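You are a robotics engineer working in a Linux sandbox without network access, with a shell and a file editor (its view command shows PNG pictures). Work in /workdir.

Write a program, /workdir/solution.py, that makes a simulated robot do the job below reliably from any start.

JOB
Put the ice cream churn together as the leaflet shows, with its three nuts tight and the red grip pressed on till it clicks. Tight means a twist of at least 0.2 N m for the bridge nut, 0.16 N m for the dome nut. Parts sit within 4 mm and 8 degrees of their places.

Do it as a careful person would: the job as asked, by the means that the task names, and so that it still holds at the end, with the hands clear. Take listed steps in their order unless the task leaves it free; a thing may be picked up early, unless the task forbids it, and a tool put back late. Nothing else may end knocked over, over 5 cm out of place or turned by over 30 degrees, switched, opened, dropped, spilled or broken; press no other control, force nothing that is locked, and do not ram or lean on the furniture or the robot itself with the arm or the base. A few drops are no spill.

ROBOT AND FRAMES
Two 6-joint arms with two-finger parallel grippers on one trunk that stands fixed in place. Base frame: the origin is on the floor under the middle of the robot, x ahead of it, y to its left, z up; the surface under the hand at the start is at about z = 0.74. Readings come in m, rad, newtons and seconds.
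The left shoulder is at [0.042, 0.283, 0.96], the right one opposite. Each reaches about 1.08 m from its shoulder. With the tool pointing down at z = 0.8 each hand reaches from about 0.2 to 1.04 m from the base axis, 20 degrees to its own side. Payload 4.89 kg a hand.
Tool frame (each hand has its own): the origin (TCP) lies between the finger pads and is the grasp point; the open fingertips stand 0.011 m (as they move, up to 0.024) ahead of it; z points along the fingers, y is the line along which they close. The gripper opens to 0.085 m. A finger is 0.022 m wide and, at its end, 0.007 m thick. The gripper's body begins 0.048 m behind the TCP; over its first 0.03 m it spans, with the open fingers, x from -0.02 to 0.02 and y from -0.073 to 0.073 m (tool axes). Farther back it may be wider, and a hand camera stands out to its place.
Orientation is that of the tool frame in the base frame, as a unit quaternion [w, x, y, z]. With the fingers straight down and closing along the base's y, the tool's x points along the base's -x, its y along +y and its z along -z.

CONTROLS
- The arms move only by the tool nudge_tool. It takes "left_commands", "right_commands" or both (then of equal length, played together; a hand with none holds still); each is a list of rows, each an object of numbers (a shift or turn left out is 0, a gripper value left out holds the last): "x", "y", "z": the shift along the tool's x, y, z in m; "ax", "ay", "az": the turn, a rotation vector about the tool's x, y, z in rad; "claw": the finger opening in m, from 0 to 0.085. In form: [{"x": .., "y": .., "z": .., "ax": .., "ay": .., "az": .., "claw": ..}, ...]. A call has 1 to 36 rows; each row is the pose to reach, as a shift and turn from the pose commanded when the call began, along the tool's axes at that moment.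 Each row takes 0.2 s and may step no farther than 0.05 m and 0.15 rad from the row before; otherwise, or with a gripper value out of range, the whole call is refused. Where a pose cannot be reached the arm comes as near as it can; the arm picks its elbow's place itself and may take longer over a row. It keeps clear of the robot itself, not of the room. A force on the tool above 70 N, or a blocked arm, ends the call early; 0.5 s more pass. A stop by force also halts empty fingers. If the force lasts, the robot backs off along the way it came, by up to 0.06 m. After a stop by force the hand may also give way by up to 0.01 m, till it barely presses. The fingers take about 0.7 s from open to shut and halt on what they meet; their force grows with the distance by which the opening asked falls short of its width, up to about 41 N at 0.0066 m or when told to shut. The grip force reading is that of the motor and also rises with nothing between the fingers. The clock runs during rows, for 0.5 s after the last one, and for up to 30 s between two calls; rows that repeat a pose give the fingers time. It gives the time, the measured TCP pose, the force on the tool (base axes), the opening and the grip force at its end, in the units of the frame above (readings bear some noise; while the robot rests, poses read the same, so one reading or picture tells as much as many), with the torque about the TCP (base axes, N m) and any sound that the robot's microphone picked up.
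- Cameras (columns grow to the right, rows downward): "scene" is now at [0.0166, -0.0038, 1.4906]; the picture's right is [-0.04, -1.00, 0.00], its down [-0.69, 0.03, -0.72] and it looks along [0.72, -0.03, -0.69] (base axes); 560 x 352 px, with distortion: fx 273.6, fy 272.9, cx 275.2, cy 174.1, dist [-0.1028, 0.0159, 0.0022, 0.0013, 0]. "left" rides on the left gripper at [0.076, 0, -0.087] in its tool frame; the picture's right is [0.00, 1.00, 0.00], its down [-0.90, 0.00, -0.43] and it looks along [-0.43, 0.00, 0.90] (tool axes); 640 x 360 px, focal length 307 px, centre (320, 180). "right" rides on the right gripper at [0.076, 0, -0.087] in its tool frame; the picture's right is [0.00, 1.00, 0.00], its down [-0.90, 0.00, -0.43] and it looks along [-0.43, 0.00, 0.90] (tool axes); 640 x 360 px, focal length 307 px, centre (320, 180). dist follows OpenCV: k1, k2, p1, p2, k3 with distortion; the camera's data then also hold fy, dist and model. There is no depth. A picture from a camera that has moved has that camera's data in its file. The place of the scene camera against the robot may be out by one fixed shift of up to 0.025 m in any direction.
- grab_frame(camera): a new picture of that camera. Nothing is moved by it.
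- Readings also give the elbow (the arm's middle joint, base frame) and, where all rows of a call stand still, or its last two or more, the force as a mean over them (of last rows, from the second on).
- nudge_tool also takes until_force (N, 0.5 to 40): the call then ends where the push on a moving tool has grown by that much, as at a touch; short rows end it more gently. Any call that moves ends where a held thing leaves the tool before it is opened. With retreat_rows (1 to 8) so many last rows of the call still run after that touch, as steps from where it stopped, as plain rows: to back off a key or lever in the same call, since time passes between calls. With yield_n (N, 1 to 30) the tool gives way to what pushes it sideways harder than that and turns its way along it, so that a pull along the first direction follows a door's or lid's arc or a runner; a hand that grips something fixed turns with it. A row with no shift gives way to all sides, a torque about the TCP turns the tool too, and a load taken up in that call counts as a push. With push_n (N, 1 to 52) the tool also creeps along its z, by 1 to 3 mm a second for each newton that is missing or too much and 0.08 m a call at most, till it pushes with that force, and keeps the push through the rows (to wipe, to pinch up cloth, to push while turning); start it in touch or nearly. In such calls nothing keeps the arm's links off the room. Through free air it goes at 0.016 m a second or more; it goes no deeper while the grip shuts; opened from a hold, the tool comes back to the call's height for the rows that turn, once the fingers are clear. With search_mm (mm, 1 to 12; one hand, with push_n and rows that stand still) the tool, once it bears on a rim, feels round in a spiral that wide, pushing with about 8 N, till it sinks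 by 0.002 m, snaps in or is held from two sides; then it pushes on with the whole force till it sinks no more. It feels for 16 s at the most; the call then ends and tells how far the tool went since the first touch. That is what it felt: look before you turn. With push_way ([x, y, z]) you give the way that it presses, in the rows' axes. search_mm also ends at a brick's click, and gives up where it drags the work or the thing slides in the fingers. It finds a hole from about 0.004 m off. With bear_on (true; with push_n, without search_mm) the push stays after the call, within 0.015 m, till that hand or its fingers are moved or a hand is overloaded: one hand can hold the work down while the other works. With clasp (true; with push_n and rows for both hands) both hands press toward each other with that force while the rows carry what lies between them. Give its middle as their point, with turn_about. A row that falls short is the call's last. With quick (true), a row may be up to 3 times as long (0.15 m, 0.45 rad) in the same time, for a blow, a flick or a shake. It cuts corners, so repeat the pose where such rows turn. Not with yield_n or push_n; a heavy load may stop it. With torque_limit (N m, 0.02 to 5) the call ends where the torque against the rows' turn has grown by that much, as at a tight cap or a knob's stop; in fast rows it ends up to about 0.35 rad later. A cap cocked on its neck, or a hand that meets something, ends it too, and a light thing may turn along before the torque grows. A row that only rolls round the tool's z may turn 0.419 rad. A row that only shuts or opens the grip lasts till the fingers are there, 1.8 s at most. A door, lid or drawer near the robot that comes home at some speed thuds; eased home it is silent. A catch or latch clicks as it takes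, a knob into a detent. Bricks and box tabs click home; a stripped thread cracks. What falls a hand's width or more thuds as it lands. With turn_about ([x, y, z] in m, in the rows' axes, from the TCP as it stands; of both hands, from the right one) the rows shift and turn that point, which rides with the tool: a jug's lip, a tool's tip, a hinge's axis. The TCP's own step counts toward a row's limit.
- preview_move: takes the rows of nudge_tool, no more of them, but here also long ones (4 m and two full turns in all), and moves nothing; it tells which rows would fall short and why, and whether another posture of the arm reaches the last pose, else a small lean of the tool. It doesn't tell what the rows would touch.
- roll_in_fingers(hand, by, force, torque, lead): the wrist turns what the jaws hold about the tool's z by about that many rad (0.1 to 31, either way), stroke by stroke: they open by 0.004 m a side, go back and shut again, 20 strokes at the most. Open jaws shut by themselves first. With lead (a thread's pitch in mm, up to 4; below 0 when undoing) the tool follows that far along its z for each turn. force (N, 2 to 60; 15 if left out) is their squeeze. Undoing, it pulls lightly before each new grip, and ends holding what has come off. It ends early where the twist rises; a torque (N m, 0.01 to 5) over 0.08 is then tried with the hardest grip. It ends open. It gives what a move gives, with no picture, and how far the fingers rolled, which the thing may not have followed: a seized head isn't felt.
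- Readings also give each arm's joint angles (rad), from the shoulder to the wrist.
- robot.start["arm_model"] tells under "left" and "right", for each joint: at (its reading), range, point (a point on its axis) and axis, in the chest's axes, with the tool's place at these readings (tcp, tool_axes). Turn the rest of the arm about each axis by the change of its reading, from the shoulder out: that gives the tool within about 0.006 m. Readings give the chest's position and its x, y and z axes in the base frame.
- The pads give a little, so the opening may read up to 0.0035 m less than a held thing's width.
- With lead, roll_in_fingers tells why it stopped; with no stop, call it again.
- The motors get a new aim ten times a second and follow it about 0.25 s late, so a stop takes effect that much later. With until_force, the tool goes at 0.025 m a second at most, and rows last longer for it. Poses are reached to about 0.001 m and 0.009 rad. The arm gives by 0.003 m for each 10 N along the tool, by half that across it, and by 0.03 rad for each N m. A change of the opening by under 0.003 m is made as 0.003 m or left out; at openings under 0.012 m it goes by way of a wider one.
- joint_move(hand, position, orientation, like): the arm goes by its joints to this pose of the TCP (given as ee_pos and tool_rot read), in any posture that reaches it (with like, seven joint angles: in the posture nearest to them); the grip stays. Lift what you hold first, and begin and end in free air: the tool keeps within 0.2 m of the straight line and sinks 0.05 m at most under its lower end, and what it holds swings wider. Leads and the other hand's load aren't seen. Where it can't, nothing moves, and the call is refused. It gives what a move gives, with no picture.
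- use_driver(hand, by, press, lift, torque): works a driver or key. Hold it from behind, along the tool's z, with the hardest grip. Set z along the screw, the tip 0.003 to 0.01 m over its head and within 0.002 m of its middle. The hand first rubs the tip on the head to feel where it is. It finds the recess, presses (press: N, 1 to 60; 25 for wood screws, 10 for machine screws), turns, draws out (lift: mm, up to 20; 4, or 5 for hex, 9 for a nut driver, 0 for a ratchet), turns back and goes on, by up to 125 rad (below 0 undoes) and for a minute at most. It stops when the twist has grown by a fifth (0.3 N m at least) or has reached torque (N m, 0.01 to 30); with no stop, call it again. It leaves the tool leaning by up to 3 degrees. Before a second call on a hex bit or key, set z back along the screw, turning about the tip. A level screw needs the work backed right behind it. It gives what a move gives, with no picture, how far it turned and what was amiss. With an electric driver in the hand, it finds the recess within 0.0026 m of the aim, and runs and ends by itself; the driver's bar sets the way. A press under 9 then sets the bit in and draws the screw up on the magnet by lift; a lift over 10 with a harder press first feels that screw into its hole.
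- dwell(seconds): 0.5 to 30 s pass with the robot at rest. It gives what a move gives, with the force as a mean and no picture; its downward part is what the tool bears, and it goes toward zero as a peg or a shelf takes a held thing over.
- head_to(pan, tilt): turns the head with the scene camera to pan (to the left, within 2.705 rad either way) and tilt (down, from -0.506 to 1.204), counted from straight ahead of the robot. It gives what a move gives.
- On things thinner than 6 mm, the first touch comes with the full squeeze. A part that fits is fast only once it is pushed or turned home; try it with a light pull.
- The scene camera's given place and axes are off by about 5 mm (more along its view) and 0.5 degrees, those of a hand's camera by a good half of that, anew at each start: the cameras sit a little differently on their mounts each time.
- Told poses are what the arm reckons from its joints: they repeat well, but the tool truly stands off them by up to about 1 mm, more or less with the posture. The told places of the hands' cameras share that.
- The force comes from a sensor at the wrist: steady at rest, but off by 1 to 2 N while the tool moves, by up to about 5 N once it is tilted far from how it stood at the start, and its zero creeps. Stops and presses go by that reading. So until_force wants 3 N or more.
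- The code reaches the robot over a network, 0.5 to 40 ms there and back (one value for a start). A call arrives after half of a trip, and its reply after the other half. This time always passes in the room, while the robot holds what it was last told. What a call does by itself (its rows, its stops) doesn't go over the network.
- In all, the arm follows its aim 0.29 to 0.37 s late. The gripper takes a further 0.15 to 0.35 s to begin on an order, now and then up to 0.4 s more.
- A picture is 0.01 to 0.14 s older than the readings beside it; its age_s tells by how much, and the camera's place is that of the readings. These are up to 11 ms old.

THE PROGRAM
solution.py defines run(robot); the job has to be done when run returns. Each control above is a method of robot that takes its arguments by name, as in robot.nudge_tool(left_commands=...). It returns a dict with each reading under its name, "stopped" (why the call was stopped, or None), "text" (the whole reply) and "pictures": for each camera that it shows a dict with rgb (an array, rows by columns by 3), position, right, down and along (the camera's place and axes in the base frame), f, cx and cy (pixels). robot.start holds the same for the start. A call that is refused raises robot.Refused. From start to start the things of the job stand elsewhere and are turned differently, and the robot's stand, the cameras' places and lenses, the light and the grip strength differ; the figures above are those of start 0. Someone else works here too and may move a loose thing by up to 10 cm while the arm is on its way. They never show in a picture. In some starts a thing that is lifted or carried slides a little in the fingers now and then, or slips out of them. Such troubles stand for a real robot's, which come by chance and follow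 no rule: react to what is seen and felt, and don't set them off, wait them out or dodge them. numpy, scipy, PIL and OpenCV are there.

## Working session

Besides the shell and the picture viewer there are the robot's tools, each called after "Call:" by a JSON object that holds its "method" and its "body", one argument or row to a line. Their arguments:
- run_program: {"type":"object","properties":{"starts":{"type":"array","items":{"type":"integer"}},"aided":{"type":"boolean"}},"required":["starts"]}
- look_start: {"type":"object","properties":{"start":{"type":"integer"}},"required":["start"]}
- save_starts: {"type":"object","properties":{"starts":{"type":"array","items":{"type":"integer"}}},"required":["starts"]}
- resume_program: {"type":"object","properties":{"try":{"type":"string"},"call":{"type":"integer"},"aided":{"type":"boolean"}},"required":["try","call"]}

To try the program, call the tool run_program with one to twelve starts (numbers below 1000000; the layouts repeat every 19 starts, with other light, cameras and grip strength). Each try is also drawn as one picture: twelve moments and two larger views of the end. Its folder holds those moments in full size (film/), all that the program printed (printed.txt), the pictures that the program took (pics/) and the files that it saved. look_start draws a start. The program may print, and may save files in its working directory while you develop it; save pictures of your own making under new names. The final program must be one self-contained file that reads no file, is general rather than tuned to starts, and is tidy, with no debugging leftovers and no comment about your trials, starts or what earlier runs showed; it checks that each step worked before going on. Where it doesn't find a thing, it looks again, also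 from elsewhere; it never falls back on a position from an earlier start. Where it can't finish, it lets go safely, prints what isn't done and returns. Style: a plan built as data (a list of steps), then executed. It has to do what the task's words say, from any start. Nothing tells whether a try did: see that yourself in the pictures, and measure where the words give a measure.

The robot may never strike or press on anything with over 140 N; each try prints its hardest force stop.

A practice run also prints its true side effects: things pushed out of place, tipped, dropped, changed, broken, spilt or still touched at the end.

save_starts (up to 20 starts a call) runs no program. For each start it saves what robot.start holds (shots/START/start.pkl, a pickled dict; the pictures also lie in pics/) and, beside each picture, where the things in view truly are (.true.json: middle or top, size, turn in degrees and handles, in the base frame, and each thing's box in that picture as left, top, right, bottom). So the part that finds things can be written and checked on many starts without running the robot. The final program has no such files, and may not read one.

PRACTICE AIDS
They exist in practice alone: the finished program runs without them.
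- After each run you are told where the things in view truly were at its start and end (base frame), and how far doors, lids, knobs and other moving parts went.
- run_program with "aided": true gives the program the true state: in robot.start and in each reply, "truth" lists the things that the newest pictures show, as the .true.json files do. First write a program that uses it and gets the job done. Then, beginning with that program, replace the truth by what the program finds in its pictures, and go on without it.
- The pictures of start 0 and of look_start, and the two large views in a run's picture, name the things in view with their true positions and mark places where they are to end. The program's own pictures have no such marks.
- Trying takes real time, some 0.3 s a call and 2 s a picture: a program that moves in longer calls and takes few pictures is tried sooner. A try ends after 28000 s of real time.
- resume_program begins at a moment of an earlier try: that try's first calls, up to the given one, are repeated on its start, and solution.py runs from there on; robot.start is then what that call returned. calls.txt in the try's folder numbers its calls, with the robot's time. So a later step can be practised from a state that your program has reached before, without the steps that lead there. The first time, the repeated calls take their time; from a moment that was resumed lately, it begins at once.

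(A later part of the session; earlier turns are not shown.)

```bash
cd /workdir && cat src/50_world.py src/60_find.py
```

```text
# ----------------------------------------------------------------------------- what stands where


class Trouble(Exception):
    """Something did not work out; the step may be tried again."""


class Thing:
    """Something on the table, with the room to keep round it. A held thing rides with its hand."""

    def __init__(self, kind, T, margin=3 * MM, shape=None):
        self.kind, self.T, self.margin = kind, T, margin
        self.shape = shape or SHAPES[kind]
        self.fitted = self.lost = False

    @property
    def centre(self):
        return carry(self.T, self.shape.centre)

    @property
    def skin(self):
        return carry(self.T, self.shape.skin)


class World:
    def __init__(self):
        self.things = []
        self.table = np.eye(4)

    def all(self, *kinds):
        return [thing for thing in self.things if thing.kind in kinds]

    def solids(self, skip=()):
        return [(t.shape, t.T) for t in self.things if t not in skip]

    def room(self, balls, skip=(), within=0.03):
        """The least room that each set of balls (..., n, 4) has from the table, what borders it, and the things."""
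        flat = balls.reshape(-1, 4)
        points, radii = flat[:, :3], flat[:, 3]
        ahead, left, up = carry(inverse(self.table), points).T
        walls = [up, TABLE_DEPTH - ahead, TABLE_WIDTH / 2 + 0.01 + left, np.maximum(TABLE_WIDTH / 2 + 0.1 - left, up - 0.25)]
        room = np.minimum(np.min(walls, 0) - radii, within)
        for thing in self.things:
            if thing not in skip:
                near = np.flatnonzero(((points - thing.centre) ** 2).sum(1) < (thing.shape.radius + radii + within) ** 2)
                if len(near):
                    gaps = thing.shape.distance(carry(inverse(thing.T), points[near]), within + radii[near].max())
                    room[near] = np.minimum(room[near], gaps - radii[near] - thing.margin)
        return room.reshape(balls.shape[:-1]).min(-1)

    def free_spots(self, thing, lane=()):
        """Flat places where a thing may be set down, clear of all else and of a lane; the handiest first."""
        spots = grid_over(self.table, np.arange(0.07, 0.4, 0.02), np.arange(-0.42, 0.5, 0.02)).reshape(-1, 3)
        size = thing.shape.radius + 6 * MM
        usable = carry(inverse(self.table), spots)[:, 0] > size + 0.03
        for board in self.all("board"):
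            inside = (board.shape.points.max(0) - np.abs(carry(inverse(board.T), spots)))[:, :2].min(1)
            spots[inside > 0, 2] = BOARD
            usable &= np.abs(inside) > size
        clutter = np.vstack([t.skin for t in self.things if t is not thing and t.kind != "board"] + list(lane))
        gaps = cKDTree(clutter[:, :2]).query(spots[:, :2])[0] - size
        stretch = np.min([np.linalg.norm((spots - shoulder(side))[:, :2], axis=1) for side in SIDE], 0)
        cost = 0.4 * np.maximum(stretch, 0.6) + 0.08 * np.linalg.norm(spots - thing.centre, axis=1) - np.minimum(gaps, 0.09)
        chosen = []
        for i in np.argsort(cost):
            if usable[i] and gaps[i] > 0.025 and all(np.linalg.norm(spots[i] - spot) > 0.07 for spot in chosen):
                chosen.append(spots[i])
        return chosen[:6]


# ----------------------------------------------------------------------------- moving a hand

ROW_SHIFT, ROW_TURN, CALL_ROWS = 0.045, 0.135, 36
TRAVEL_ROOM, ARM_GAP = 0.018, 0.015


def straight(A, B, step=ROW_SHIFT, spin=ROW_TURN):
    distance, angle = apart(A, B)
    count = max(1, int(np.ceil(max(distance / step, angle / spin))))
    return [blend(A, B, (i + 1) / count) for i in range(count)]


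def with_halves(poses):
    return np.array([T for A, B in zip(poses, poses[1:]) for T in (blend(A, B, 0.5), B)])


@functools.cache
def facings(slope):
    """Camera orientations that look down at the given slope, from all sides and at all rolls."""
    angles = np.arange(12) * np.pi / 6
    return np.array([frame(0, -np.cos(slope) * level(bearing) - np.sin(slope) * Z, level(bearing + np.pi / 2)) @ turn(Z, roll)
                     for bearing in angles + slope for roll in angles])


def read_pose(reply, side):
    w, x, y, z = reply[side + "_tool_rot"]
    return pose(reply[side + "_ee_pos"], Rotation.from_quat([x, y, z, w]).as_matrix())


class Hand:
    """One arm: where it is told to be (aim), where it is (tool), and what it holds (load, at `hold` in tool axes)."""

    def __init__(self, robot, side, world):
        self.robot, self.side, self.world = robot, side, world
        self.reply = robot.start
        self.mount = NOMINAL_MOUNT
        self.other = None
        self.load, self.hold = None, None
        self.aim = self.tool
        self.home = frame((0.43, 0.3 * SIDE[side], 1.15), -Z, -X)
        self.random = np.random.default_rng(0)

    @property
    def tool(self):
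        return read_pose(self.reply, self.side)

    @property
    def opening(self):
        return float(np.clip(self.reply[self.side + "_grip_width"], 0, WIDE_OPEN))

    @property
    def force(self):
        return np.array(self.reply[self.side + "_force"])

    @property
    def joints(self):
        return np.delete(self.reply[self.side + "_joint angles"], 2)

    def take_reply(self, reply, aim=None):
        self.reply = reply
        self.aim = self.tool if aim is None else aim
        if self.load:
            self.load.T = self.tool @ self.hold

    def play(self, poses, claw=None, **options):
        """Send the tool through the poses. Returns why it stopped early, or None."""
        poses = list(poses)
        while poses:
            steps = [inverse(self.aim) @ T for T in poses[:CALL_ROWS]]
            count = next((i for i, D in enumerate(steps) if i and np.linalg.norm(rotvec(D)) > 2.8), len(steps))
            rows = [dict(zip(("x", "y", "z", "ax", "ay", "az"), np.r_[D[:3, 3], rotvec(D)].tolist())) for D in steps[:count]]
            if claw is not None:
                rows = [dict(row, claw=float(np.clip(claw, 0, WIDE_OPEN))) for row in rows]
            reply = self.robot.nudge_tool(**{self.side + "_commands": rows}, **options)
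            free = not reply["stopped"] and "push_n" not in options
            on_track = free and apart(read_pose(reply, self.side), poses[count - 1])[0] < 0.015
            self.take_reply(reply, poses[count - 1] if on_track else None)
            if reply["stopped"]:
                return reply["stopped"]
            poses = poses[count:]
        return None

    def line(self, T, step=ROW_SHIFT, claw=None, **options):
        return self.play(straight(self.aim, T, step) + [T], claw, **options)

    def set_fingers(self, opening):
        return self.play([self.aim] * 2, claw=opening)

    def snap(self):
        return Shot(self.robot.grab_frame(camera=self.side)["pictures"][self.side], self, self.opening)

    def balls(self, tool, q, opening=None):
        gripper = gripper_balls(round((self.opening if opening is None else opening) / MM))
        return np.vstack([placed(tool, gripper), arm_balls(self.side, q)])

    def rooms(self, tools, opening=None, skip=(), loaded=True):
        """The room that arm, gripper and load have along a run of tool poses; below zero if the arm can't follow it."""
        tools = np.reshape(tools, (-1, 4, 4))
        joints = joints_for(self.side, tools)
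        if not np.isfinite(joints).all() or np.abs(np.diff(joints, axis=0)).max(initial=0) > 0.8:
            return np.full(len(tools), -1.0)
        balls = np.array([self.balls(T, q, opening) for T, q in zip(tools, joints)])
        if self.load and loaded:
            skin = np.column_stack([carry(self.hold, self.load.shape.skin), np.full(len(self.load.shape.skin), MM)])
            balls = np.concatenate([balls, [placed(T, skin) for T in tools]], 1)
        return self.world.room(balls, (*skip, self.load))

    def room(self, tools, opening=None, skip=(), loaded=True):
        return float(self.rooms(tools, opening, skip, loaded).min())

    def gap_to_other(self, tools):
        theirs = self.other.balls(self.other.tool, self.other.joints)
        theirs = theirs[theirs[:, 3] > 5 * MM]
        mine = np.vstack([self.balls(T, joints_for(self.side, T)) for T in tools])
        mine = mine[mine[:, 3] > 5 * MM]
        return (np.linalg.norm(mine[:, None, :3] - theirs[:, :3], axis=-1) - mine[:, 3:] - theirs[:, 3]).min()

    def leg(self, A, B, by_joints, step):
        """Poses from A to B; the wrist turns as its joints allow."""
        qa, qb = joints_for(self.side, [A, B])
        if not np.isfinite(qa).all():
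            qa = self.joints
        count = 1
        while True:
            shares = (np.arange(count) + 1) / count
            poses = [arm_chain(self.side, qa + s * (qb - qa))[2] for s in shares]
            if not by_joints:
                poses = [pose(A[:3, 3] + s * (B[:3, 3] - A[:3, 3]), T[:3, :3]) for s, T in zip(shares, poses)]
            worst = max(max(d / step, a / ROW_TURN) for d, a in map(apart, [A] + poses, poses))
            if worst <= 1:
                return poses
            count = max(count + 1, int(count * worst))

    def raised(self, T, height):
        """A pose over T, drawn toward the shoulder as far as needed to be within reach."""
        inward = unit((shoulder(self.side) - T[:3, 3]) * (1, 1, 0))
        for pull in np.arange(0, 0.3, 0.02):
            via = moved(T, max(0.0, height - T[2, 3]) * Z + pull * inward)
            if reachable(self.side, via):
                return via
        return T

    def detours(self, goal):
        yield []
        for height in (0.9, 0.97, 1.04, 1.12, 1.2):
            up, over = self.raised(self.aim, height), self.raised(goal, height)
            yield from ([up], [over], [up, over])
        for _ in range(80):
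            vias = [moved(T, self.random.normal((0, 0, 0.1), (0.07, 0.07, 0.06))) for T in (self.aim, goal)]
            if reachable(self.side, vias).all():
                yield vias

    def route(self, goal, opening=None, step=ROW_SHIFT):
        """A way to the goal that has ample room, but for its ends where these are cramped."""
        ends = [(T[:3, 3], self.room(T, opening) - MM) for T in (self.aim, goal)]
        known = {}

        def is_clear(tools):
            wanted = [max(room, -0.02) + 0.25 * np.linalg.norm(tools[:, :3, 3] - end, axis=1) for end, room in ends]
            return (self.rooms(tools, opening) > np.minimum(np.min(wanted, 0), TRAVEL_ROOM)).all()

        def clear_leg(A, B):
            key = A.tobytes() + B.tobytes()
            if key not in known:
                legs = (self.leg(A, B, by_joints, step) for by_joints in (False, True))
                known[key] = next((leg for leg in legs if is_clear(with_halves([A] + leg))), None)
            return known[key]

        for vias in self.detours(goal):
            stops = [self.aim, *vias, goal]
            if all(clear_leg(A, B) for A, B in zip(stops, stops[1:])):
                legs = [clear_leg(A, B) for A, B in zip(stops, stops[1:])]
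                return [T for leg in legs for T in leg + leg[-1:]]
        raise Trouble(f"the {self.side} hand finds no free way")

    def travel(self, goal, claw=None):
        """Go to a pose by a free way, with the other arm out of it."""
        if not reachable(self.side, goal):
            raise Trouble(f"the {self.side} hand can't reach there")
        opening = self.opening if claw is None else max(claw, self.opening)
        poses = self.route(goal, opening, 0.03 if self.load else ROW_SHIFT)
        if self.gap_to_other(poses[::-3]) < 4 * ARM_GAP:
            self.other.park()
        self.go(poses, claw)

    def go(self, poses, claw=None):
        stopped = self.play(poses, claw)
        if stopped:
            raise Trouble(f"the {self.side} hand was stopped on its way: {stopped}")
        if apart(self.tool, poses[-1])[0] > 0.01:
            raise Trouble(f"the {self.side} hand fell short of its goal")

    def park(self):
        if apart(self.tool, self.home)[0] > 0.02:
            self.go(self.route(self.home))

    def viewpoints(self, target, distance, slopes):
        """Reachable tool poses from which the camera faces the target, with their lines of sight."""
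        cameras = np.concatenate([facings(slope) for slope in slopes])
        sights = -cameras[:, :3, 2]
        cameras[:, :3, 3] = target + distance * sights
        tools = cameras @ inverse(self.mount)
        good = reachable(self.side, tools)
        return tools[good], sights[good]

    def effort(self, tools):
        """How much joint travel, and how much reaching across the body, the poses take."""
        q = joints_for(self.side, tools)
        return np.abs(q - self.joints) @ (1.0, 1.0, 0.5, 0.4, 0.4, 0.25) + 25 * np.maximum(0, q[..., 0] - 0.6)

    def view(self, target, distance, seen=(), slopes=(0.7, 0.9, 1.1, 1.3), skip=(), spread=0.8):
        """Take a picture of a place from a direction unlike those it was seen from."""
        for extra in (0.0, 0.04, 0.09, 0.16, 0.25):
            tools, sights = self.viewpoints(target, distance + extra, slopes)
            if not len(tools):
                continue
            cost = self.effort(tools) + 2 * np.abs(np.arcsin(sights[:, 2]) - 1.0)
            for shot in seen:
                cost += 12 * np.maximum(0, spread - np.arccos(np.clip(sights @ unit(shot.camera[:3, 3] - target), -1, 1)))
            for shape, T in self.world.solids(skip):
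                cost += 6 * (depth_of(shape.solids, carry(inverse(T), target), sights @ T[:3, :3]) < distance)
            for i in np.argsort(cost)[:60]:
                if cost[i] < cost.min() + 2 + 20 * extra and self.room(tools[i], WIDE_OPEN) > 0.022:
                    self.travel(tools[i], WIDE_OPEN)
                    return self.snap()
        raise Trouble(f"the {self.side} hand finds no place to look from")


# ----------------------------------------------------------------------------- finding things


def grid_over(T, xs, ys):
    return carry(T, np.stack(np.broadcast_arrays(xs[:, None], ys[None], 0.0), -1))


def find_table(shots):
    """The pose of the middle of the table's front edge, x pointing over the table, and how well it shows."""
    cell, band = 0.01, 4
    xs, ys = np.arange(0.25, 1.45, cell), np.arange(-1.1, 1.1, cell)
    top = np.pad(np.ones((50, round(TABLE_WIDTH / cell)), np.float32), ((band, 0), (band, band)))
    border = top - cv2.blur(top, (2 * band + 1,) * 2, borderType=cv2.BORDER_REPLICATE)
    sides = grain_of(np.dstack([255 * top] * 3))[..., 0]
    best = (-np.inf, None)
    for yaw in np.radians(np.arange(-90, 90.1, 1.5)):
        T = shift(z=TABLE) @ turn(Z, yaw)
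        grid, score = grid_over(T, xs, ys), 0
        for shot in shots:
            runs = grain_of(shot.plan(shot.smooth, grid))[..., 0] * cv2.erode(shot.plan(shot.clear_view(), grid), None)
            score += cv2.matchTemplate(shot.plan(shot.mask("grey"), grid), border, cv2.TM_CCORR) / border.clip(0).sum()
            score += cv2.matchTemplate(runs, sides, cv2.TM_CCORR) / np.abs(sides).sum()
        row, column = np.unravel_index(score.argmax(), score.shape)
        if score.max() > best[0]:
            best = score.max(), T @ shift(xs[row + band] - cell / 2, ys[column + band] + (TABLE_WIDTH - cell) / 2)
    return best[1], best[0] / len(shots)


def lying(*degrees, about=X):
    return [turn(about, np.radians(d)) for d in degrees]


UPRIGHT = [np.eye(4)]
# The ways a thing can rest, each with the turn after which it looks the same and the steps in which that is tried.
RESTS = {
    "leaflet": [(R, 360, 60) for R in UPRIGHT],
    "board": [(R, 180, 45) for R in UPRIGHT],
    "tub": [(R, 180, 24) for R in UPRIGHT],
    "bridge": [(R, 180, 45) for R in lying(0, 90)],
    "pack": [(R, 180, 12) for R in lying(0, 90) + lying(90, about=Y)],
    "can": [(R, 0, 1) for R in UPRIGHT] + [(R, 360, 24) for R in lying(10, 90)],
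    "ring": [(R, 0, 1) for R in lying(0, 180)],
    "lid": [(R, 0, 1) for R in lying(0, 180)],
    "dasher": [(R, 90, 8) for R in UPRIGHT] + [(R @ turn(Z, np.pi / 4), 360, 60) for R in lying(90)],
    "crank": [(R, 360, 30) for R in lying(0, 90, -90, 150)],
    "grip": [(R, 0, 1) for R in lying(0, 180)] + [(R, 360, 16) for R in lying(88)],
    "nut": [(R, 0, 1) for R in lying(0, 180)] + [(R, 360, 10) for R in lying(43, 90)],
    "bush": [(R, 0, 1) for R in lying(0, 180)] + [(R, 360, 10) for R in lying(35, 90)],
    "dome": [(R, 0, 1) for R in lying(0, 180)] + [(R, 360, 8) for R in lying(30, 90, 135)],
    "spacer": [(R, 0, 1) for R in UPRIGHT] + [(R, 360, 8) for R in lying(35)] + [(R, 180, 6) for R in lying(90)],
}
SUPPORT = {"leaflet": TABLE, "board": TABLE, "tub": TABLE, "bridge": 0.754}


def set_on(shape, R, place):
    """The pose with orientation R whose middle is over a place and whose lowest point is at that place's height."""
    low = (shape.points @ R[2, :3]).min()
    return pose(np.subtract(place, (*(R[:2, :3] @ shape.centre), low)), R[:3, :3])


@functools.cache
def rest_poses(kind, way):
    R, period, count = RESTS[kind][way]
    return [set_on(SHAPES[kind], turn(Z, np.radians(period) * k / count) @ R, (0, 0, 0)) for k in range(count)]


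CELL, LEVEL, MARGIN = 0.003, 0.008, 85


@functools.cache
def probes(kind, way, index):
    """Where a resting thing, seen from above, has edges and paint: cell, level and weight, by kind of map."""
    shape, T = SHAPES[kind], rest_poses(kind, way)[index]
    points, along, out, paints, outline = shape.edges(carry(inverse(T), (0, 0, 2.0)), 2 * MM)
    points, along, out = carry(T, points), along @ T[:3, :3].T, out @ T[:3, :3].T
    rows = np.flatnonzero(np.abs(along[:, 2]) < 0.5)
    rows = rows[np.unique(np.linspace(0, len(rows) - 1, 70).astype(int))]
    normals = unit(along[rows, 1::-1] * (1, -1))
    normals *= np.where((normals * out[rows, :2]).sum(1) < 0, -1, 1)[:, None]
    levels = np.round((points[rows, 2] + SUPPORT.get(kind, 0.745) - TABLE) / LEVEL).astype(int)
    found = []
    for point, normal, level_, paint, rim in zip(points[rows, :2], normals, levels, paints[rows], outline[rows]):
        cells = np.round((point + np.outer((0, -3, 5), normal) * MM) / CELL).astype(int)
        across, slanted = doubled(normal[::-1]) / len(rows)
        found += [("across", level_, *cells[0], across), ("slanted", level_, *cells[0], slanted)]
        if paint and rim:
            share = 0.6 / (outline[rows] & (paints[rows] != "")).sum()
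            found += [(paint, level_, *cells[1], share), (paint, level_, *cells[2], -0.7 * share)]
    if kind == "dasher" and lean(T) < 0.1:
        found += [("upright", level_, 0, 0, 0.15) for level_ in range(11, 22)]
    return found


class PlanView:
    """Several pictures laid over one another as seen from above, level by level."""

    def __init__(self, shots, corner, length, width):
        self.shots, self.corner, self.maps = shots, corner, {}
        self.size = round(length / CELL), round(width / CELL)

    def layer(self, name, level_):
        if (name, level_) not in self.maps:
            fine = (np.arange(2 * count) / 2 - 0.25 for count in self.size)
            grid = grid_over(self.corner @ shift(z=level_ * LEVEL), *(CELL * steps for steps in fine))
            total = seen = 0
            for shot in self.shots:
                if name in PAINTS:
                    total += shot.plan(shot.mask(name), grid[::2, ::2])[..., None]
                    seen += shot.plan(shot.clear_view(), grid[::2, ::2])
                else:
                    shown = cv2.erode(shot.plan(shot.clear_view(), grid), np.ones((5, 5)))
                    runs = grain_of(shot.plan(shot.smooth, grid)) * shown[..., None]
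                    runs = cv2.resize(runs, self.size[::-1], interpolation=cv2.INTER_AREA)
                    outward_ = unit(((grid[::2, ::2] - shot.camera[:3, 3]) @ self.corner[:3, :3])[..., 1::-1])
                    upright = cv2.GaussianBlur(-(runs * doubled(outward_)).sum(-1), (0, 0), 1.2)
                    total += np.dstack([runs, upright.astype(np.float32)])
                    seen += shown[::2, ::2]
            for k, key in enumerate([name] if name in PAINTS else ["across", "slanted", "upright"]):
                self.maps[key, level_] = np.pad(cv2.GaussianBlur(total[..., k] / (seen + 0.5), (0, 0), 0.7), MARGIN)
        return self.maps[name, level_]

    def candidates(self, kind, way, taken, count):
        """The likeliest poses of a kind of thing that rests in a given way, away from the things given as taken."""
        rows, columns = self.size
        best, which = np.full(self.size, -1.0, np.float32), np.zeros(self.size, int)
        for index in range(len(rest_poses(kind, way))):
            votes = np.zeros(self.size, np.float32)
            for name, level_, i, j, weight in probes(kind, way, index):
                window = self.layer(name, level_)[MARGIN + i:MARGIN + i + rows, MARGIN + j:MARGIN + j + columns]
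                cv2.scaleAdd(window, float(weight), votes, votes)
            which[votes > best] = index
            best = np.maximum(best, votes)
        for shape, T in taken:
            cells = carry(inverse(self.corner) @ T, shape.skin)[:, 1::-1] / CELL
            cv2.fillConvexPoly(best, cv2.convexHull(np.round(cells).astype(np.int32)), -1)
        found = []
        for _ in range(count):
            i, j = np.unravel_index(best.argmax(), self.size)
            height = SUPPORT.get(kind, 0.745) - TABLE
            found.append((float(best[i, j]), self.corner @ shift(i * CELL, j * CELL, height) @ rest_poses(kind, way)[which[i, j]]))
            cv2.circle(best, (int(j), int(i)), int(np.clip(SHAPES[kind].radius / 2 / CELL, 4, 10)), -1, -1)
        return found


LOOSE = stiffness((0.01, 0.01, 0.004), (0.15, 0.15, 0.3))
FLAT = stiffness((0.02, 0.02, 0.0003), (0.0005, 0.0005, 0.3))


def lowest(kind, T):
    return float(carry(T, SHAPES[kind].points)[:, 2].min())


def about(point, R):
    return pose(point) @ R @ pose(-np.asarray(point))


def sighting(kind, view, others, taken):
    """The pose at which a kind of thing best fits the view's pictures, and how well it does."""
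    shape, always_flat = SHAPES[kind], SUPPORT.get(kind) == TABLE

    def tried(guess):
        T, matches = fit(shape, guess, view.shots, FLAT if always_flat else LOOSE, others, (12, 6, 3) if always_flat else (6, 3, 2))
        resting = ramp(abs(lowest(kind, T) - BOARD), 0.022, 0.011)
        return agreement(matches, T) * resting * (0.85 if lean(T) > 2 else 1), T

    guesses = [guess for way in range(len(RESTS[kind])) for guess in view.candidates(kind, way, taken, 2)]
    least = 0.0 if kind == "dasher" else 0.55 * max(vote for vote, _ in guesses)
    score, T = max((tried(guess) for vote, guess in guesses if vote >= least), key=first, default=(0.0, None))
    if T is not None and lean(T) > 0.3:
        score, T = max((score, T), tried(about(carry(T, shape.centre), turn(Z, np.pi)) @ T), key=first)
    return score, T
```

```bash
cd /workdir && cat src/70_survey.py src/75_look.py src/80_grasp.py src/82_tub.py
```

```text
# ----------------------------------------------------------------------------- looking the table over


class Survey:
    """Picks views so that every part of the table's working area is seen from several sides."""

    def __init__(self, world, hands, first_shots):
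        self.cells = grid_over(world.table @ shift(z=0.02), np.arange(0.02, 0.6, 0.05), np.arange(-0.55, 0.56, 0.05)).reshape(-1, 3)
        targets = grid_over(world.table, np.arange(0.05, 0.5, 0.1), np.arange(-0.5, 0.51, 0.125)).reshape(-1, 3)
        self.options = []
        for hand, shot in zip(hands, first_shots):
            tools = np.concatenate([hand.viewpoints(p, d, (1.1, 1.35))[0] for p in targets for d in (0.36, 0.44)])
            cameras = tools @ hand.mount
            offsets = self.cells - cameras[:, None, :3, 3]
            local = offsets @ cameras[:, :3, :3]
            pixels = local[..., :2] / np.maximum(local[..., 2:], 1e-3) * shot.focal + shot.middle
            shown = shot.inside(pixels, 15) * sample(shot.clear_view(), np.clip(pixels, -1, 2000))
            worth = shown * ramp(np.linalg.norm(offsets, axis=-1), 0.72, 0.45) * ramp(-unit(offsets)[..., 2], 0.5, 0.8)
            self.options.append((hand, tools, worth.astype(np.float32), np.ones(len(tools), bool)))
        self.need = np.ones(len(self.cells), np.float32)

    def look(self):
        while True:
            gains = [np.where(usable, worth @ self.need * (1 - 0.04 * hand.effort(tools)), -1.0)
                     for hand, tools, worth, usable in self.options]
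            which = int(np.argmax([gain.max(initial=-1.0) for gain in gains]))
            hand, tools, worth, usable = self.options[which]
            if not usable.any():
                raise Trouble("no new place is left to look from")
            for i in np.argsort(-gains[which])[:60]:
                if usable[i] and hand.room(tools[i], WIDE_OPEN) > 0.02:
                    usable &= np.linalg.norm(tools[:, :3, 3] - tools[i, :3, 3], axis=1) > 0.11
                    hand.travel(tools[i], WIDE_OPEN)
                    self.need *= 1 - 0.7 * worth[i]
                    return hand.snap()
                usable[i] = False


# ----------------------------------------------------------------------------- knowing where things are

STOCK = ("tub", "board", "board", "leaflet", "bridge", "lid", "ring", "pack", "pack", "pack", "pack", "can", "dasher",
         "crank", "grip", "bush", "dome", "spacer", "nut", "nut")
# The least score at which a thing counts as seen.
SURE = {"tub": 0.28, "board": 0.3, "leaflet": 0.3, "bridge": 0.4, "lid": 0.35, "ring": 0.3, "pack": 0.28, "can": 0.36,
        "dasher": 0.25, "crank": 0.36, "grip": 0.25, "bush": 0.3, "dome": 0.25, "spacer": 0.32, "nut": 0.24}
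FURNISHINGS = ("board", "racks", "holders", "leaflet", "unseen")


class Eyes:
    """Finds the things, and keeps the world's picture of them true."""

    def __init__(self, robot, world, hands):
        self.robot, self.world, self.hands = robot, world, hands

    def find_table(self):
        pictures = self.robot.start["pictures"]
        scene = Shot(pictures["scene"])
        self.world.table, score = find_table([scene])
        for pan in (0.0, -0.7, 0.7):
            if score < 0.5:
                self.robot.head_to(pan=pan, tilt=0.75)
                other = Shot(self.robot.grab_frame(camera="scene")["pictures"]["scene"])
                score, self.world.table, scene = max((score, self.world.table, scene), (*find_table([other])[::-1], other), key=first)
        return scene

    def survey(self):
        """Look the table over from above until every thing has been found."""
        world, scene = self.world, self.find_table()
        unseen = Shape([Block(rectangle(850, 1200, 425), 0, 195), Block(rectangle(350, 900, 650), 0, 290)])
        survey = Survey(world, self.hands, [Shot(self.robot.start["pictures"][hand.side], hand) for hand in self.hands])
        shots = []
        for count in (9, 4, 4):
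            world.things = [Thing("unseen", world.table, 0, unseen)]
            shots += [survey.look() for _ in range(count)]
            missing = self.take_stock(shots, scene)
            if not missing:
                return
        if {"tub", "board"} & set(missing):
            raise Trouble("not found: " + ", ".join(missing))

    def take_stock(self, shots, scene):
        world, missing = self.world, []
        for hand in self.hands:
            hand.mount = NOMINAL_MOUNT
            own = [shot for shot in shots if shot.hand is hand]
            if own:
                centre_mount(hand, own[:3])
        world.table, world.things = find_table(shots)[0], []
        view = PlanView(shots, world.table @ shift(-0.03, -0.63), 0.72, 1.26)
        for kind in STOCK:
            back = PlanView(shots + [scene], world.table @ shift(0.42, -0.5), 0.4, 1.0)
            taken = world.solids(() if kind == "board" else world.all("board", "racks", "holders"))
            score, T = sighting(kind, back if kind == "leaflet" else view, world.solids(), taken)
            log("found", kind, round(score, 2))
            if score < SURE[kind]:
                missing.append(kind)
                continue
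            world.things.append(Thing(kind, squared_up(kind, T), {"board": 0, "leaflet": 0.01}.get(kind, 3 * MM)))
            if kind == "board":
                T = T @ turn(Z, np.pi * (T[:3, 0] @ world.table[:3, 0] < 0))
                fixture = max("racks", "holders", key=lambda k: agreement(matches_for(SHAPES[k], T, shots, 2), T))
                world.things.append(Thing(fixture, T, MM))
            if kind == "leaflet":
                self.calibrate(shots, world.all("tub", "board"))
        return missing

    def calibrate(self, shots, landmarks):
        for hand in self.hands:
            own = [shot for shot in shots if shot.hand is hand]
            if own:
                calibrate(hand, own, [(thing.shape, thing.T) for thing in landmarks])

    def nearest_hand(self, point):
        return min(self.hands, key=lambda hand: np.linalg.norm(point - shoulder(hand.side)))

    def views(self, hand, target, distance, count=2, skip=()):
        shots = []
        for _ in range(count):
            shots.append(hand.view(target, distance, shots, skip=skip))
        return shots

    def search(self, thing, shots, around, span):
        """Look for a thing in a square round a place."""
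        view = PlanView(shots, shift(around[0] - span, around[1] - span, TABLE), 2 * span, 2 * span)
        flat = self.world.all("board", "racks", "holders")
        return sighting(thing.kind, view, self.world.solids([thing]), self.world.solids([thing, *flat]))

    def refit(self, thing, shots):
        """Fit a loose thing closely. One that is seen to lie flat is taken to lie quite flat."""
        others = self.world.solids([thing])
        T, matches = fit(thing.shape, thing.T, shots, stiffness(0.004, 0.15), others, (4, 2, 1.5))
        score = agreement(matches, T)
        upward = max(np.vstack([T[:3, :3].T, -T[:3, :3].T]), key=lambda axis: axis[2])
        if angle_between(upward, Z) < 0.2 and (thing.kind in TURNS or abs(T[2, 2]) > 0.9):
            levelling = turn(unit(np.cross(upward, Z)), angle_between(upward, Z))
            guess = about(carry(T, thing.shape.centre), levelling) @ T
            flat, matches = fit(thing.shape, guess, shots, stiffness(0.004, (0.0005, 0.0005, 0.15)), others, (2, 1.5))
            if agreement(matches, flat) > 0.9 * score:
                T, score = flat, agreement(matches, flat)
        thing.T = squared_up(thing.kind, T)
        return score

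    def locate(self, thing, hand=None):
        """Look at a loose thing closely, and ever more widely if it is not where it was. Returns the close pictures."""
        for distance, span in ((0.0, 0.0), (0.3, 0.18), (0.38, 0.35), (0.42, 0.6))[thing.lost:]:
            if span:
                shots = self.views(self.nearest_hand(thing.centre), thing.centre, distance, 2 + int(span / 0.15))
                score, T = self.search(thing, shots, thing.centre, span)
                log("search", thing.kind, span, round(score, 2))
                if score < SURE[thing.kind]:
                    continue
                thing.T = T
            viewer = hand or self.nearest_hand(thing.centre)
            shots = self.views(viewer, thing.centre, 0.15 + thing.shape.radius, skip=[thing])
            score, T = self.search(thing, shots, thing.centre, 0.024 + thing.shape.radius / 4)
            before = thing.T
            known = self.refit(thing, shots)
            if score > 1.1 * known:
                thing.T = T
                known = self.refit(thing, shots)
            log("locate", thing.kind, round(score, 2), round(known, 2), thing.centre, round(np.degrees(lean(thing.T))), round(lowest(thing.kind, thing.T), 4))
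            if known > SURE[thing.kind]:
                thing.lost = False
                return shots
            thing.T = before
        raise Trouble(f"the {thing.kind} is not to be seen")


# ----------------------------------------------------------------------------- choosing a grasp

DOWN = frame(0, -Z, -X)
APPROACH, LIFT, FINGER_ROOM = 0.045, 0.03, 1.2 * MM


@dataclass(frozen=True)
class Grasp:
    at: np.ndarray
    width: float
    cost: float


def pinches(point, width, depths, most_lean, axes=(np.eye(4),), cost=0.0):
    """Grasps that shut on a point of a part (mm) along the y of the given axes. They lean about that line by up to so
    many degrees, and the fingertips reach past the point by one of the depths, of which the first is the best."""
    found = []
    for base in axes:
        for slant in np.radians(np.arange(-most_lean, most_lean + 1, 15)):
            for roll in (0, np.pi):
                at = pose(np.multiply(point, MM)) @ base @ turn(Y, slant) @ DOWN @ turn(Z, roll)
                found += [Grasp(at @ shift(z=depth * MM - tip_ahead(width * MM)), width * MM, cost + 0.7 * rank)
                          for rank, depth in enumerate(depths)]
    return found


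def spins(*degrees):
    return lying(*degrees, about=Z)


def by_the_ends(length, depths):
    return pinches((0, 0, length / 2), length, depths, 0, lying(90), 1.5)


# Grasps with which a part can be fitted, and those that are only good for moving it.
GRASPS = {
    "can": pinches((0, 40.2, 92), 3.4, (12, 7), 60),
    "pack": pinches((0, 0, 84), 44, (9, 4, 0), 90, spins(90)),
    "dasher": (pinches((0, 0, 146), 10, (14, 9), 90, spins(0, 22.5, 45, 67.5))
               + pinches((0, 0, 122), 10, (12, 6), 90, spins(0, 22.5, 45, 67.5), 1.5)),
    "ring": pinches((0, 41.6, 10.5), 10.4, (8, 5, 3, 1), 45),
    "lid": pinches((0, 0, 18), 27.6, (6, 4, 1), 45),
    "bridge": pinches((0, 0, 5), 33.7, (8, 5, 3), 45),
    "nut": pinches((0, 0, 12.4), 27.2, (7, 4.5, 2), 90),
    "bush": pinches((0, 0, 14), 25.4, (4.5, 2, 0), 90),
    "spacer": pinches((0, 0, 6), 21, (4, 1.5, -1), 90),
    "crank": pinches((-2, 0, 6), 25, (4, 1.5, -1), 45),
    "dome": pinches((0, 0, 6), 23, (4, 1.5, -1), 90),
    "grip": pinches((0, 0, 27), 23.4, (10, 5, 2), 90),
}
SIDE_GRASPS = {
    "pack": (pinches((0, 0, 82), 17.6, (10, 4), 90) + pinches((0, 0, 47), 17.6, (10,), 45, lying(90, about=Y), 0.5)
             + pinches((0, 0, 47), 44, (6, 3), 45, [spins(90)[0] @ turn(Y, np.pi / 2)], 0.5)
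             + pinches((0, 0, 47), 46, (1, -2), 45, [spins(90)[0] @ turn(Y, np.pi / 2) @ R for R in lying(12, -12)], 3)),
    "crank": (pinches((-CRANK_THROW, 0, 25), 6.4, (9, 5), 45, spins(0, 30, 60, 90, 120, 150), 0.5)
              + pinches((-25, 0, 5.8), 11.6, (6, 3), 45, lying(90, -90), 0.5)
              + pinches((-2, 0, 6), 25, (4, 1.5), 45, lying(180), 0.5)),
    "grip": by_the_ends(39.6, (6, 3)), "nut": by_the_ends(17.8, (5, 2)), "bush": by_the_ends(20, (5, 2)),
    "spacer": by_the_ends(10.8, (6, 3)), "dome": by_the_ends(19.8, (6, 3)),
}
# How many turns about its axis leave a part as it was, and the parts that are also the same upside down.
TURNS = {"tub": 1, "pack": 2, "bridge": 2, "dasher": 4, "crank": 1}
ROUND_TURNS, REVERSIBLE = 24, ("pack", "bridge", "spacer")


def likenesses(kind):
    """The moves, in a part's own axes, after which it is as it was."""
    count = TURNS.get(kind, ROUND_TURNS)
    turns = [turn(Z, 2 * np.pi * k / count) for k in range(count)]
    flip = about(SHAPES[kind].centre, turn(X, np.pi))
    return np.array(turns + [flip @ T for T in turns if kind in REVERSIBLE])


def squared_up(kind, T):
    """The same pose of a part, right way up if it is reversible, and with its y axis level if it is round."""
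    if kind in REVERSIBLE and lean(T) > np.pi / 2:
        T = T @ likenesses(kind)[-1]
    if kind not in TURNS and 0.1 < lean(T) < 3:
        T = frame(T[:3, 3], T[:3, 2], Z)
    return T


def strain(side, tools):
    """How awkward tool poses are for an arm: stretched, across the body, wrist bent far or tool far from upright."""
    q = joints_for(side, tools)
    cost = (2.5 * ramp(q[..., 2], 1.0, 0.3) + 25 * np.maximum(0, q[..., 0] - 0.6) + 0.2 * np.abs(q[..., 5])
            + 2 * ramp(np.abs(q[..., 4] - np.pi / 2), 0.8, 1.3) + 1.2 * np.arccos(np.clip(-tools[..., 2, 2], -1, 1)) ** 2
            + np.abs(tools[..., 2, 1]))
    usable = (q[..., 2] > 0.4) & (np.abs(q[..., 5]) < 2.85) & (q[..., 0] < 0.85) & (np.abs(tools[..., 2, 1]) < 0.75)
    return np.where(usable, cost, np.inf)


def lifted(tools, height):
    tools = np.array(tools)
    tools[..., 2, 3] += height
    return tools


@dataclass(frozen=True)
class Move:
    """A way to carry a part: the hand, the grasp and its spare width, and the part's poses at both ends."""
    hand: Hand
    grasp: Grasp
    spare: float
    start: np.ndarray
    goal: np.ndarray


def room_to_grip(hand, tool, width, spare, rise, skip):
    """Whether open fingers can go in or out along the tool, and shut fingers up or down."""
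    along = [tool @ shift(z=-back) for back in (0, 0.008, 0.02, APPROACH)]
    upward = [lifted(tool, height) for height in np.linspace(0, rise, 2 + int(rise / 0.02))]
    return (hand.room(along, width + spare, loaded=False) > FINGER_ROOM
            and hand.room(upward, width, skip, loaded=False) > FINGER_ROOM)


def first_free(hand, thing, poses, costs, grasp, rise, spares):
    """The cheapest of a part's poses at which a grasp has room, and the spare width to open by; else None."""
    rows = np.argsort(costs)[:np.isfinite(costs).sum()]
    balls = gripper_balls(round(grasp.width / MM))
    rooms = hand.world.room(np.array([placed(poses[i] @ grasp.at, balls) for i in rows]), [thing], 0.005)
    now = thing.T
    try:
        for spare in spares:
            for i in rows[rooms > FINGER_ROOM][:6]:
                thing.T = poses[i]
                if room_to_grip(hand, poses[i] @ grasp.at, grasp.width, spare, rise, [thing]):
                    return poses[i], spare
    finally:
        thing.T = now
    return None


def plan_move(hands, thing, goals, rise, grasps):
    """The handiest way to take a part from where it lies to one of the goals, coming down from `rise` over it."""
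    starts = thing.T @ likenesses(thing.kind)
    options = []
    for hand in hands:
        for grasp in grasps:
            taking, putting = starts @ grasp.at, goals @ grasp.at
            pick = strain(hand.side, taking) + 0.5 * strain(hand.side, lifted(taking, LIFT))
            put = strain(hand.side, putting) + 0.5 * strain(hand.side, lifted(putting, rise))
            options.append((grasp.cost + pick.min() + put.min(), hand, grasp, pick, put))
    for cost, hand, grasp, pick, put in sorted(options, key=first):
        if np.isinf(cost):
            break
        start = first_free(hand, thing, starts, pick, grasp, LIFT, (0.016, 0.008))
        goal = start and first_free(hand, thing, goals, put, grasp, rise, (0.007,))
        if goal:
            return Move(hand, grasp, start[1], start[0], goal[0])
    return None


# ----------------------------------------------------------------------------- where the tub should stand

TUB_RADIUS = 0.092


def work_strain(T):
    """How awkward the work on a tub is for the two arms."""
    points = carry(T, [(0, 0, 0.25), (POST_SPAN * MM, 0, 0.22), (-POST_SPAN * MM, 0, 0.22)])
    tools = np.array([moved(DOWN, point) for point in points])
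    costs = sorted(min(strain(side, tools).max(), 4.0) for side in SIDE)
    return costs[0] + 0.5 * costs[1]


def tub_place(world, tub):
    """The place within handy reach to which the tub can be slid without meeting a board or the table's edge."""
    spots = grid_over(world.table, np.arange(0.12, 0.4, 0.01), np.arange(-0.15, 0.151, 0.01)).reshape(-1, 3)
    ways = np.linspace(tub.T[:3, 3], spots, 12)
    for board in world.all("board"):
        gaps = board.shape.distance(carry(inverse(board.T), ways.reshape(-1, 3)), 0.2).reshape(len(ways), -1)
        ways = ways[:, gaps.min(0) >= np.minimum(gaps[0], TUB_RADIUS + 0.008)]
    places = [pose(spot, tub.T[:3, :3]) for spot in ways[-1]]
    return min([tub.T] + places, key=lambda T: work_strain(T) + (0 if T is tub.T else 0.25 + 1.5 * apart(T, tub.T)[0]))


def towing_grasps(tub, way):
    """Grasps on the tub's wall or posts at the side that leads as it slides the given way."""
    lead = np.arctan2(*(way @ tub.T[:3, :3])[1::-1])
    grasps = []
    for off in np.radians((0, 10, -10, 20, -20)):
        grasps += pinches(level(lead + off) * 86 + 72 * Z, 11, (12,), 30, [turn(Z, lead + off - np.pi / 2)], 4 * abs(off))
    for post in (0, np.pi):
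        off = abs(wrap(lead - post))
        if off < 0.7:
            grasps += pinches(level(post) * POST_SPAN + 128 * Z, 23.2, (12,), 30, spins(0, 90), 4 * off)
    return grasps
```

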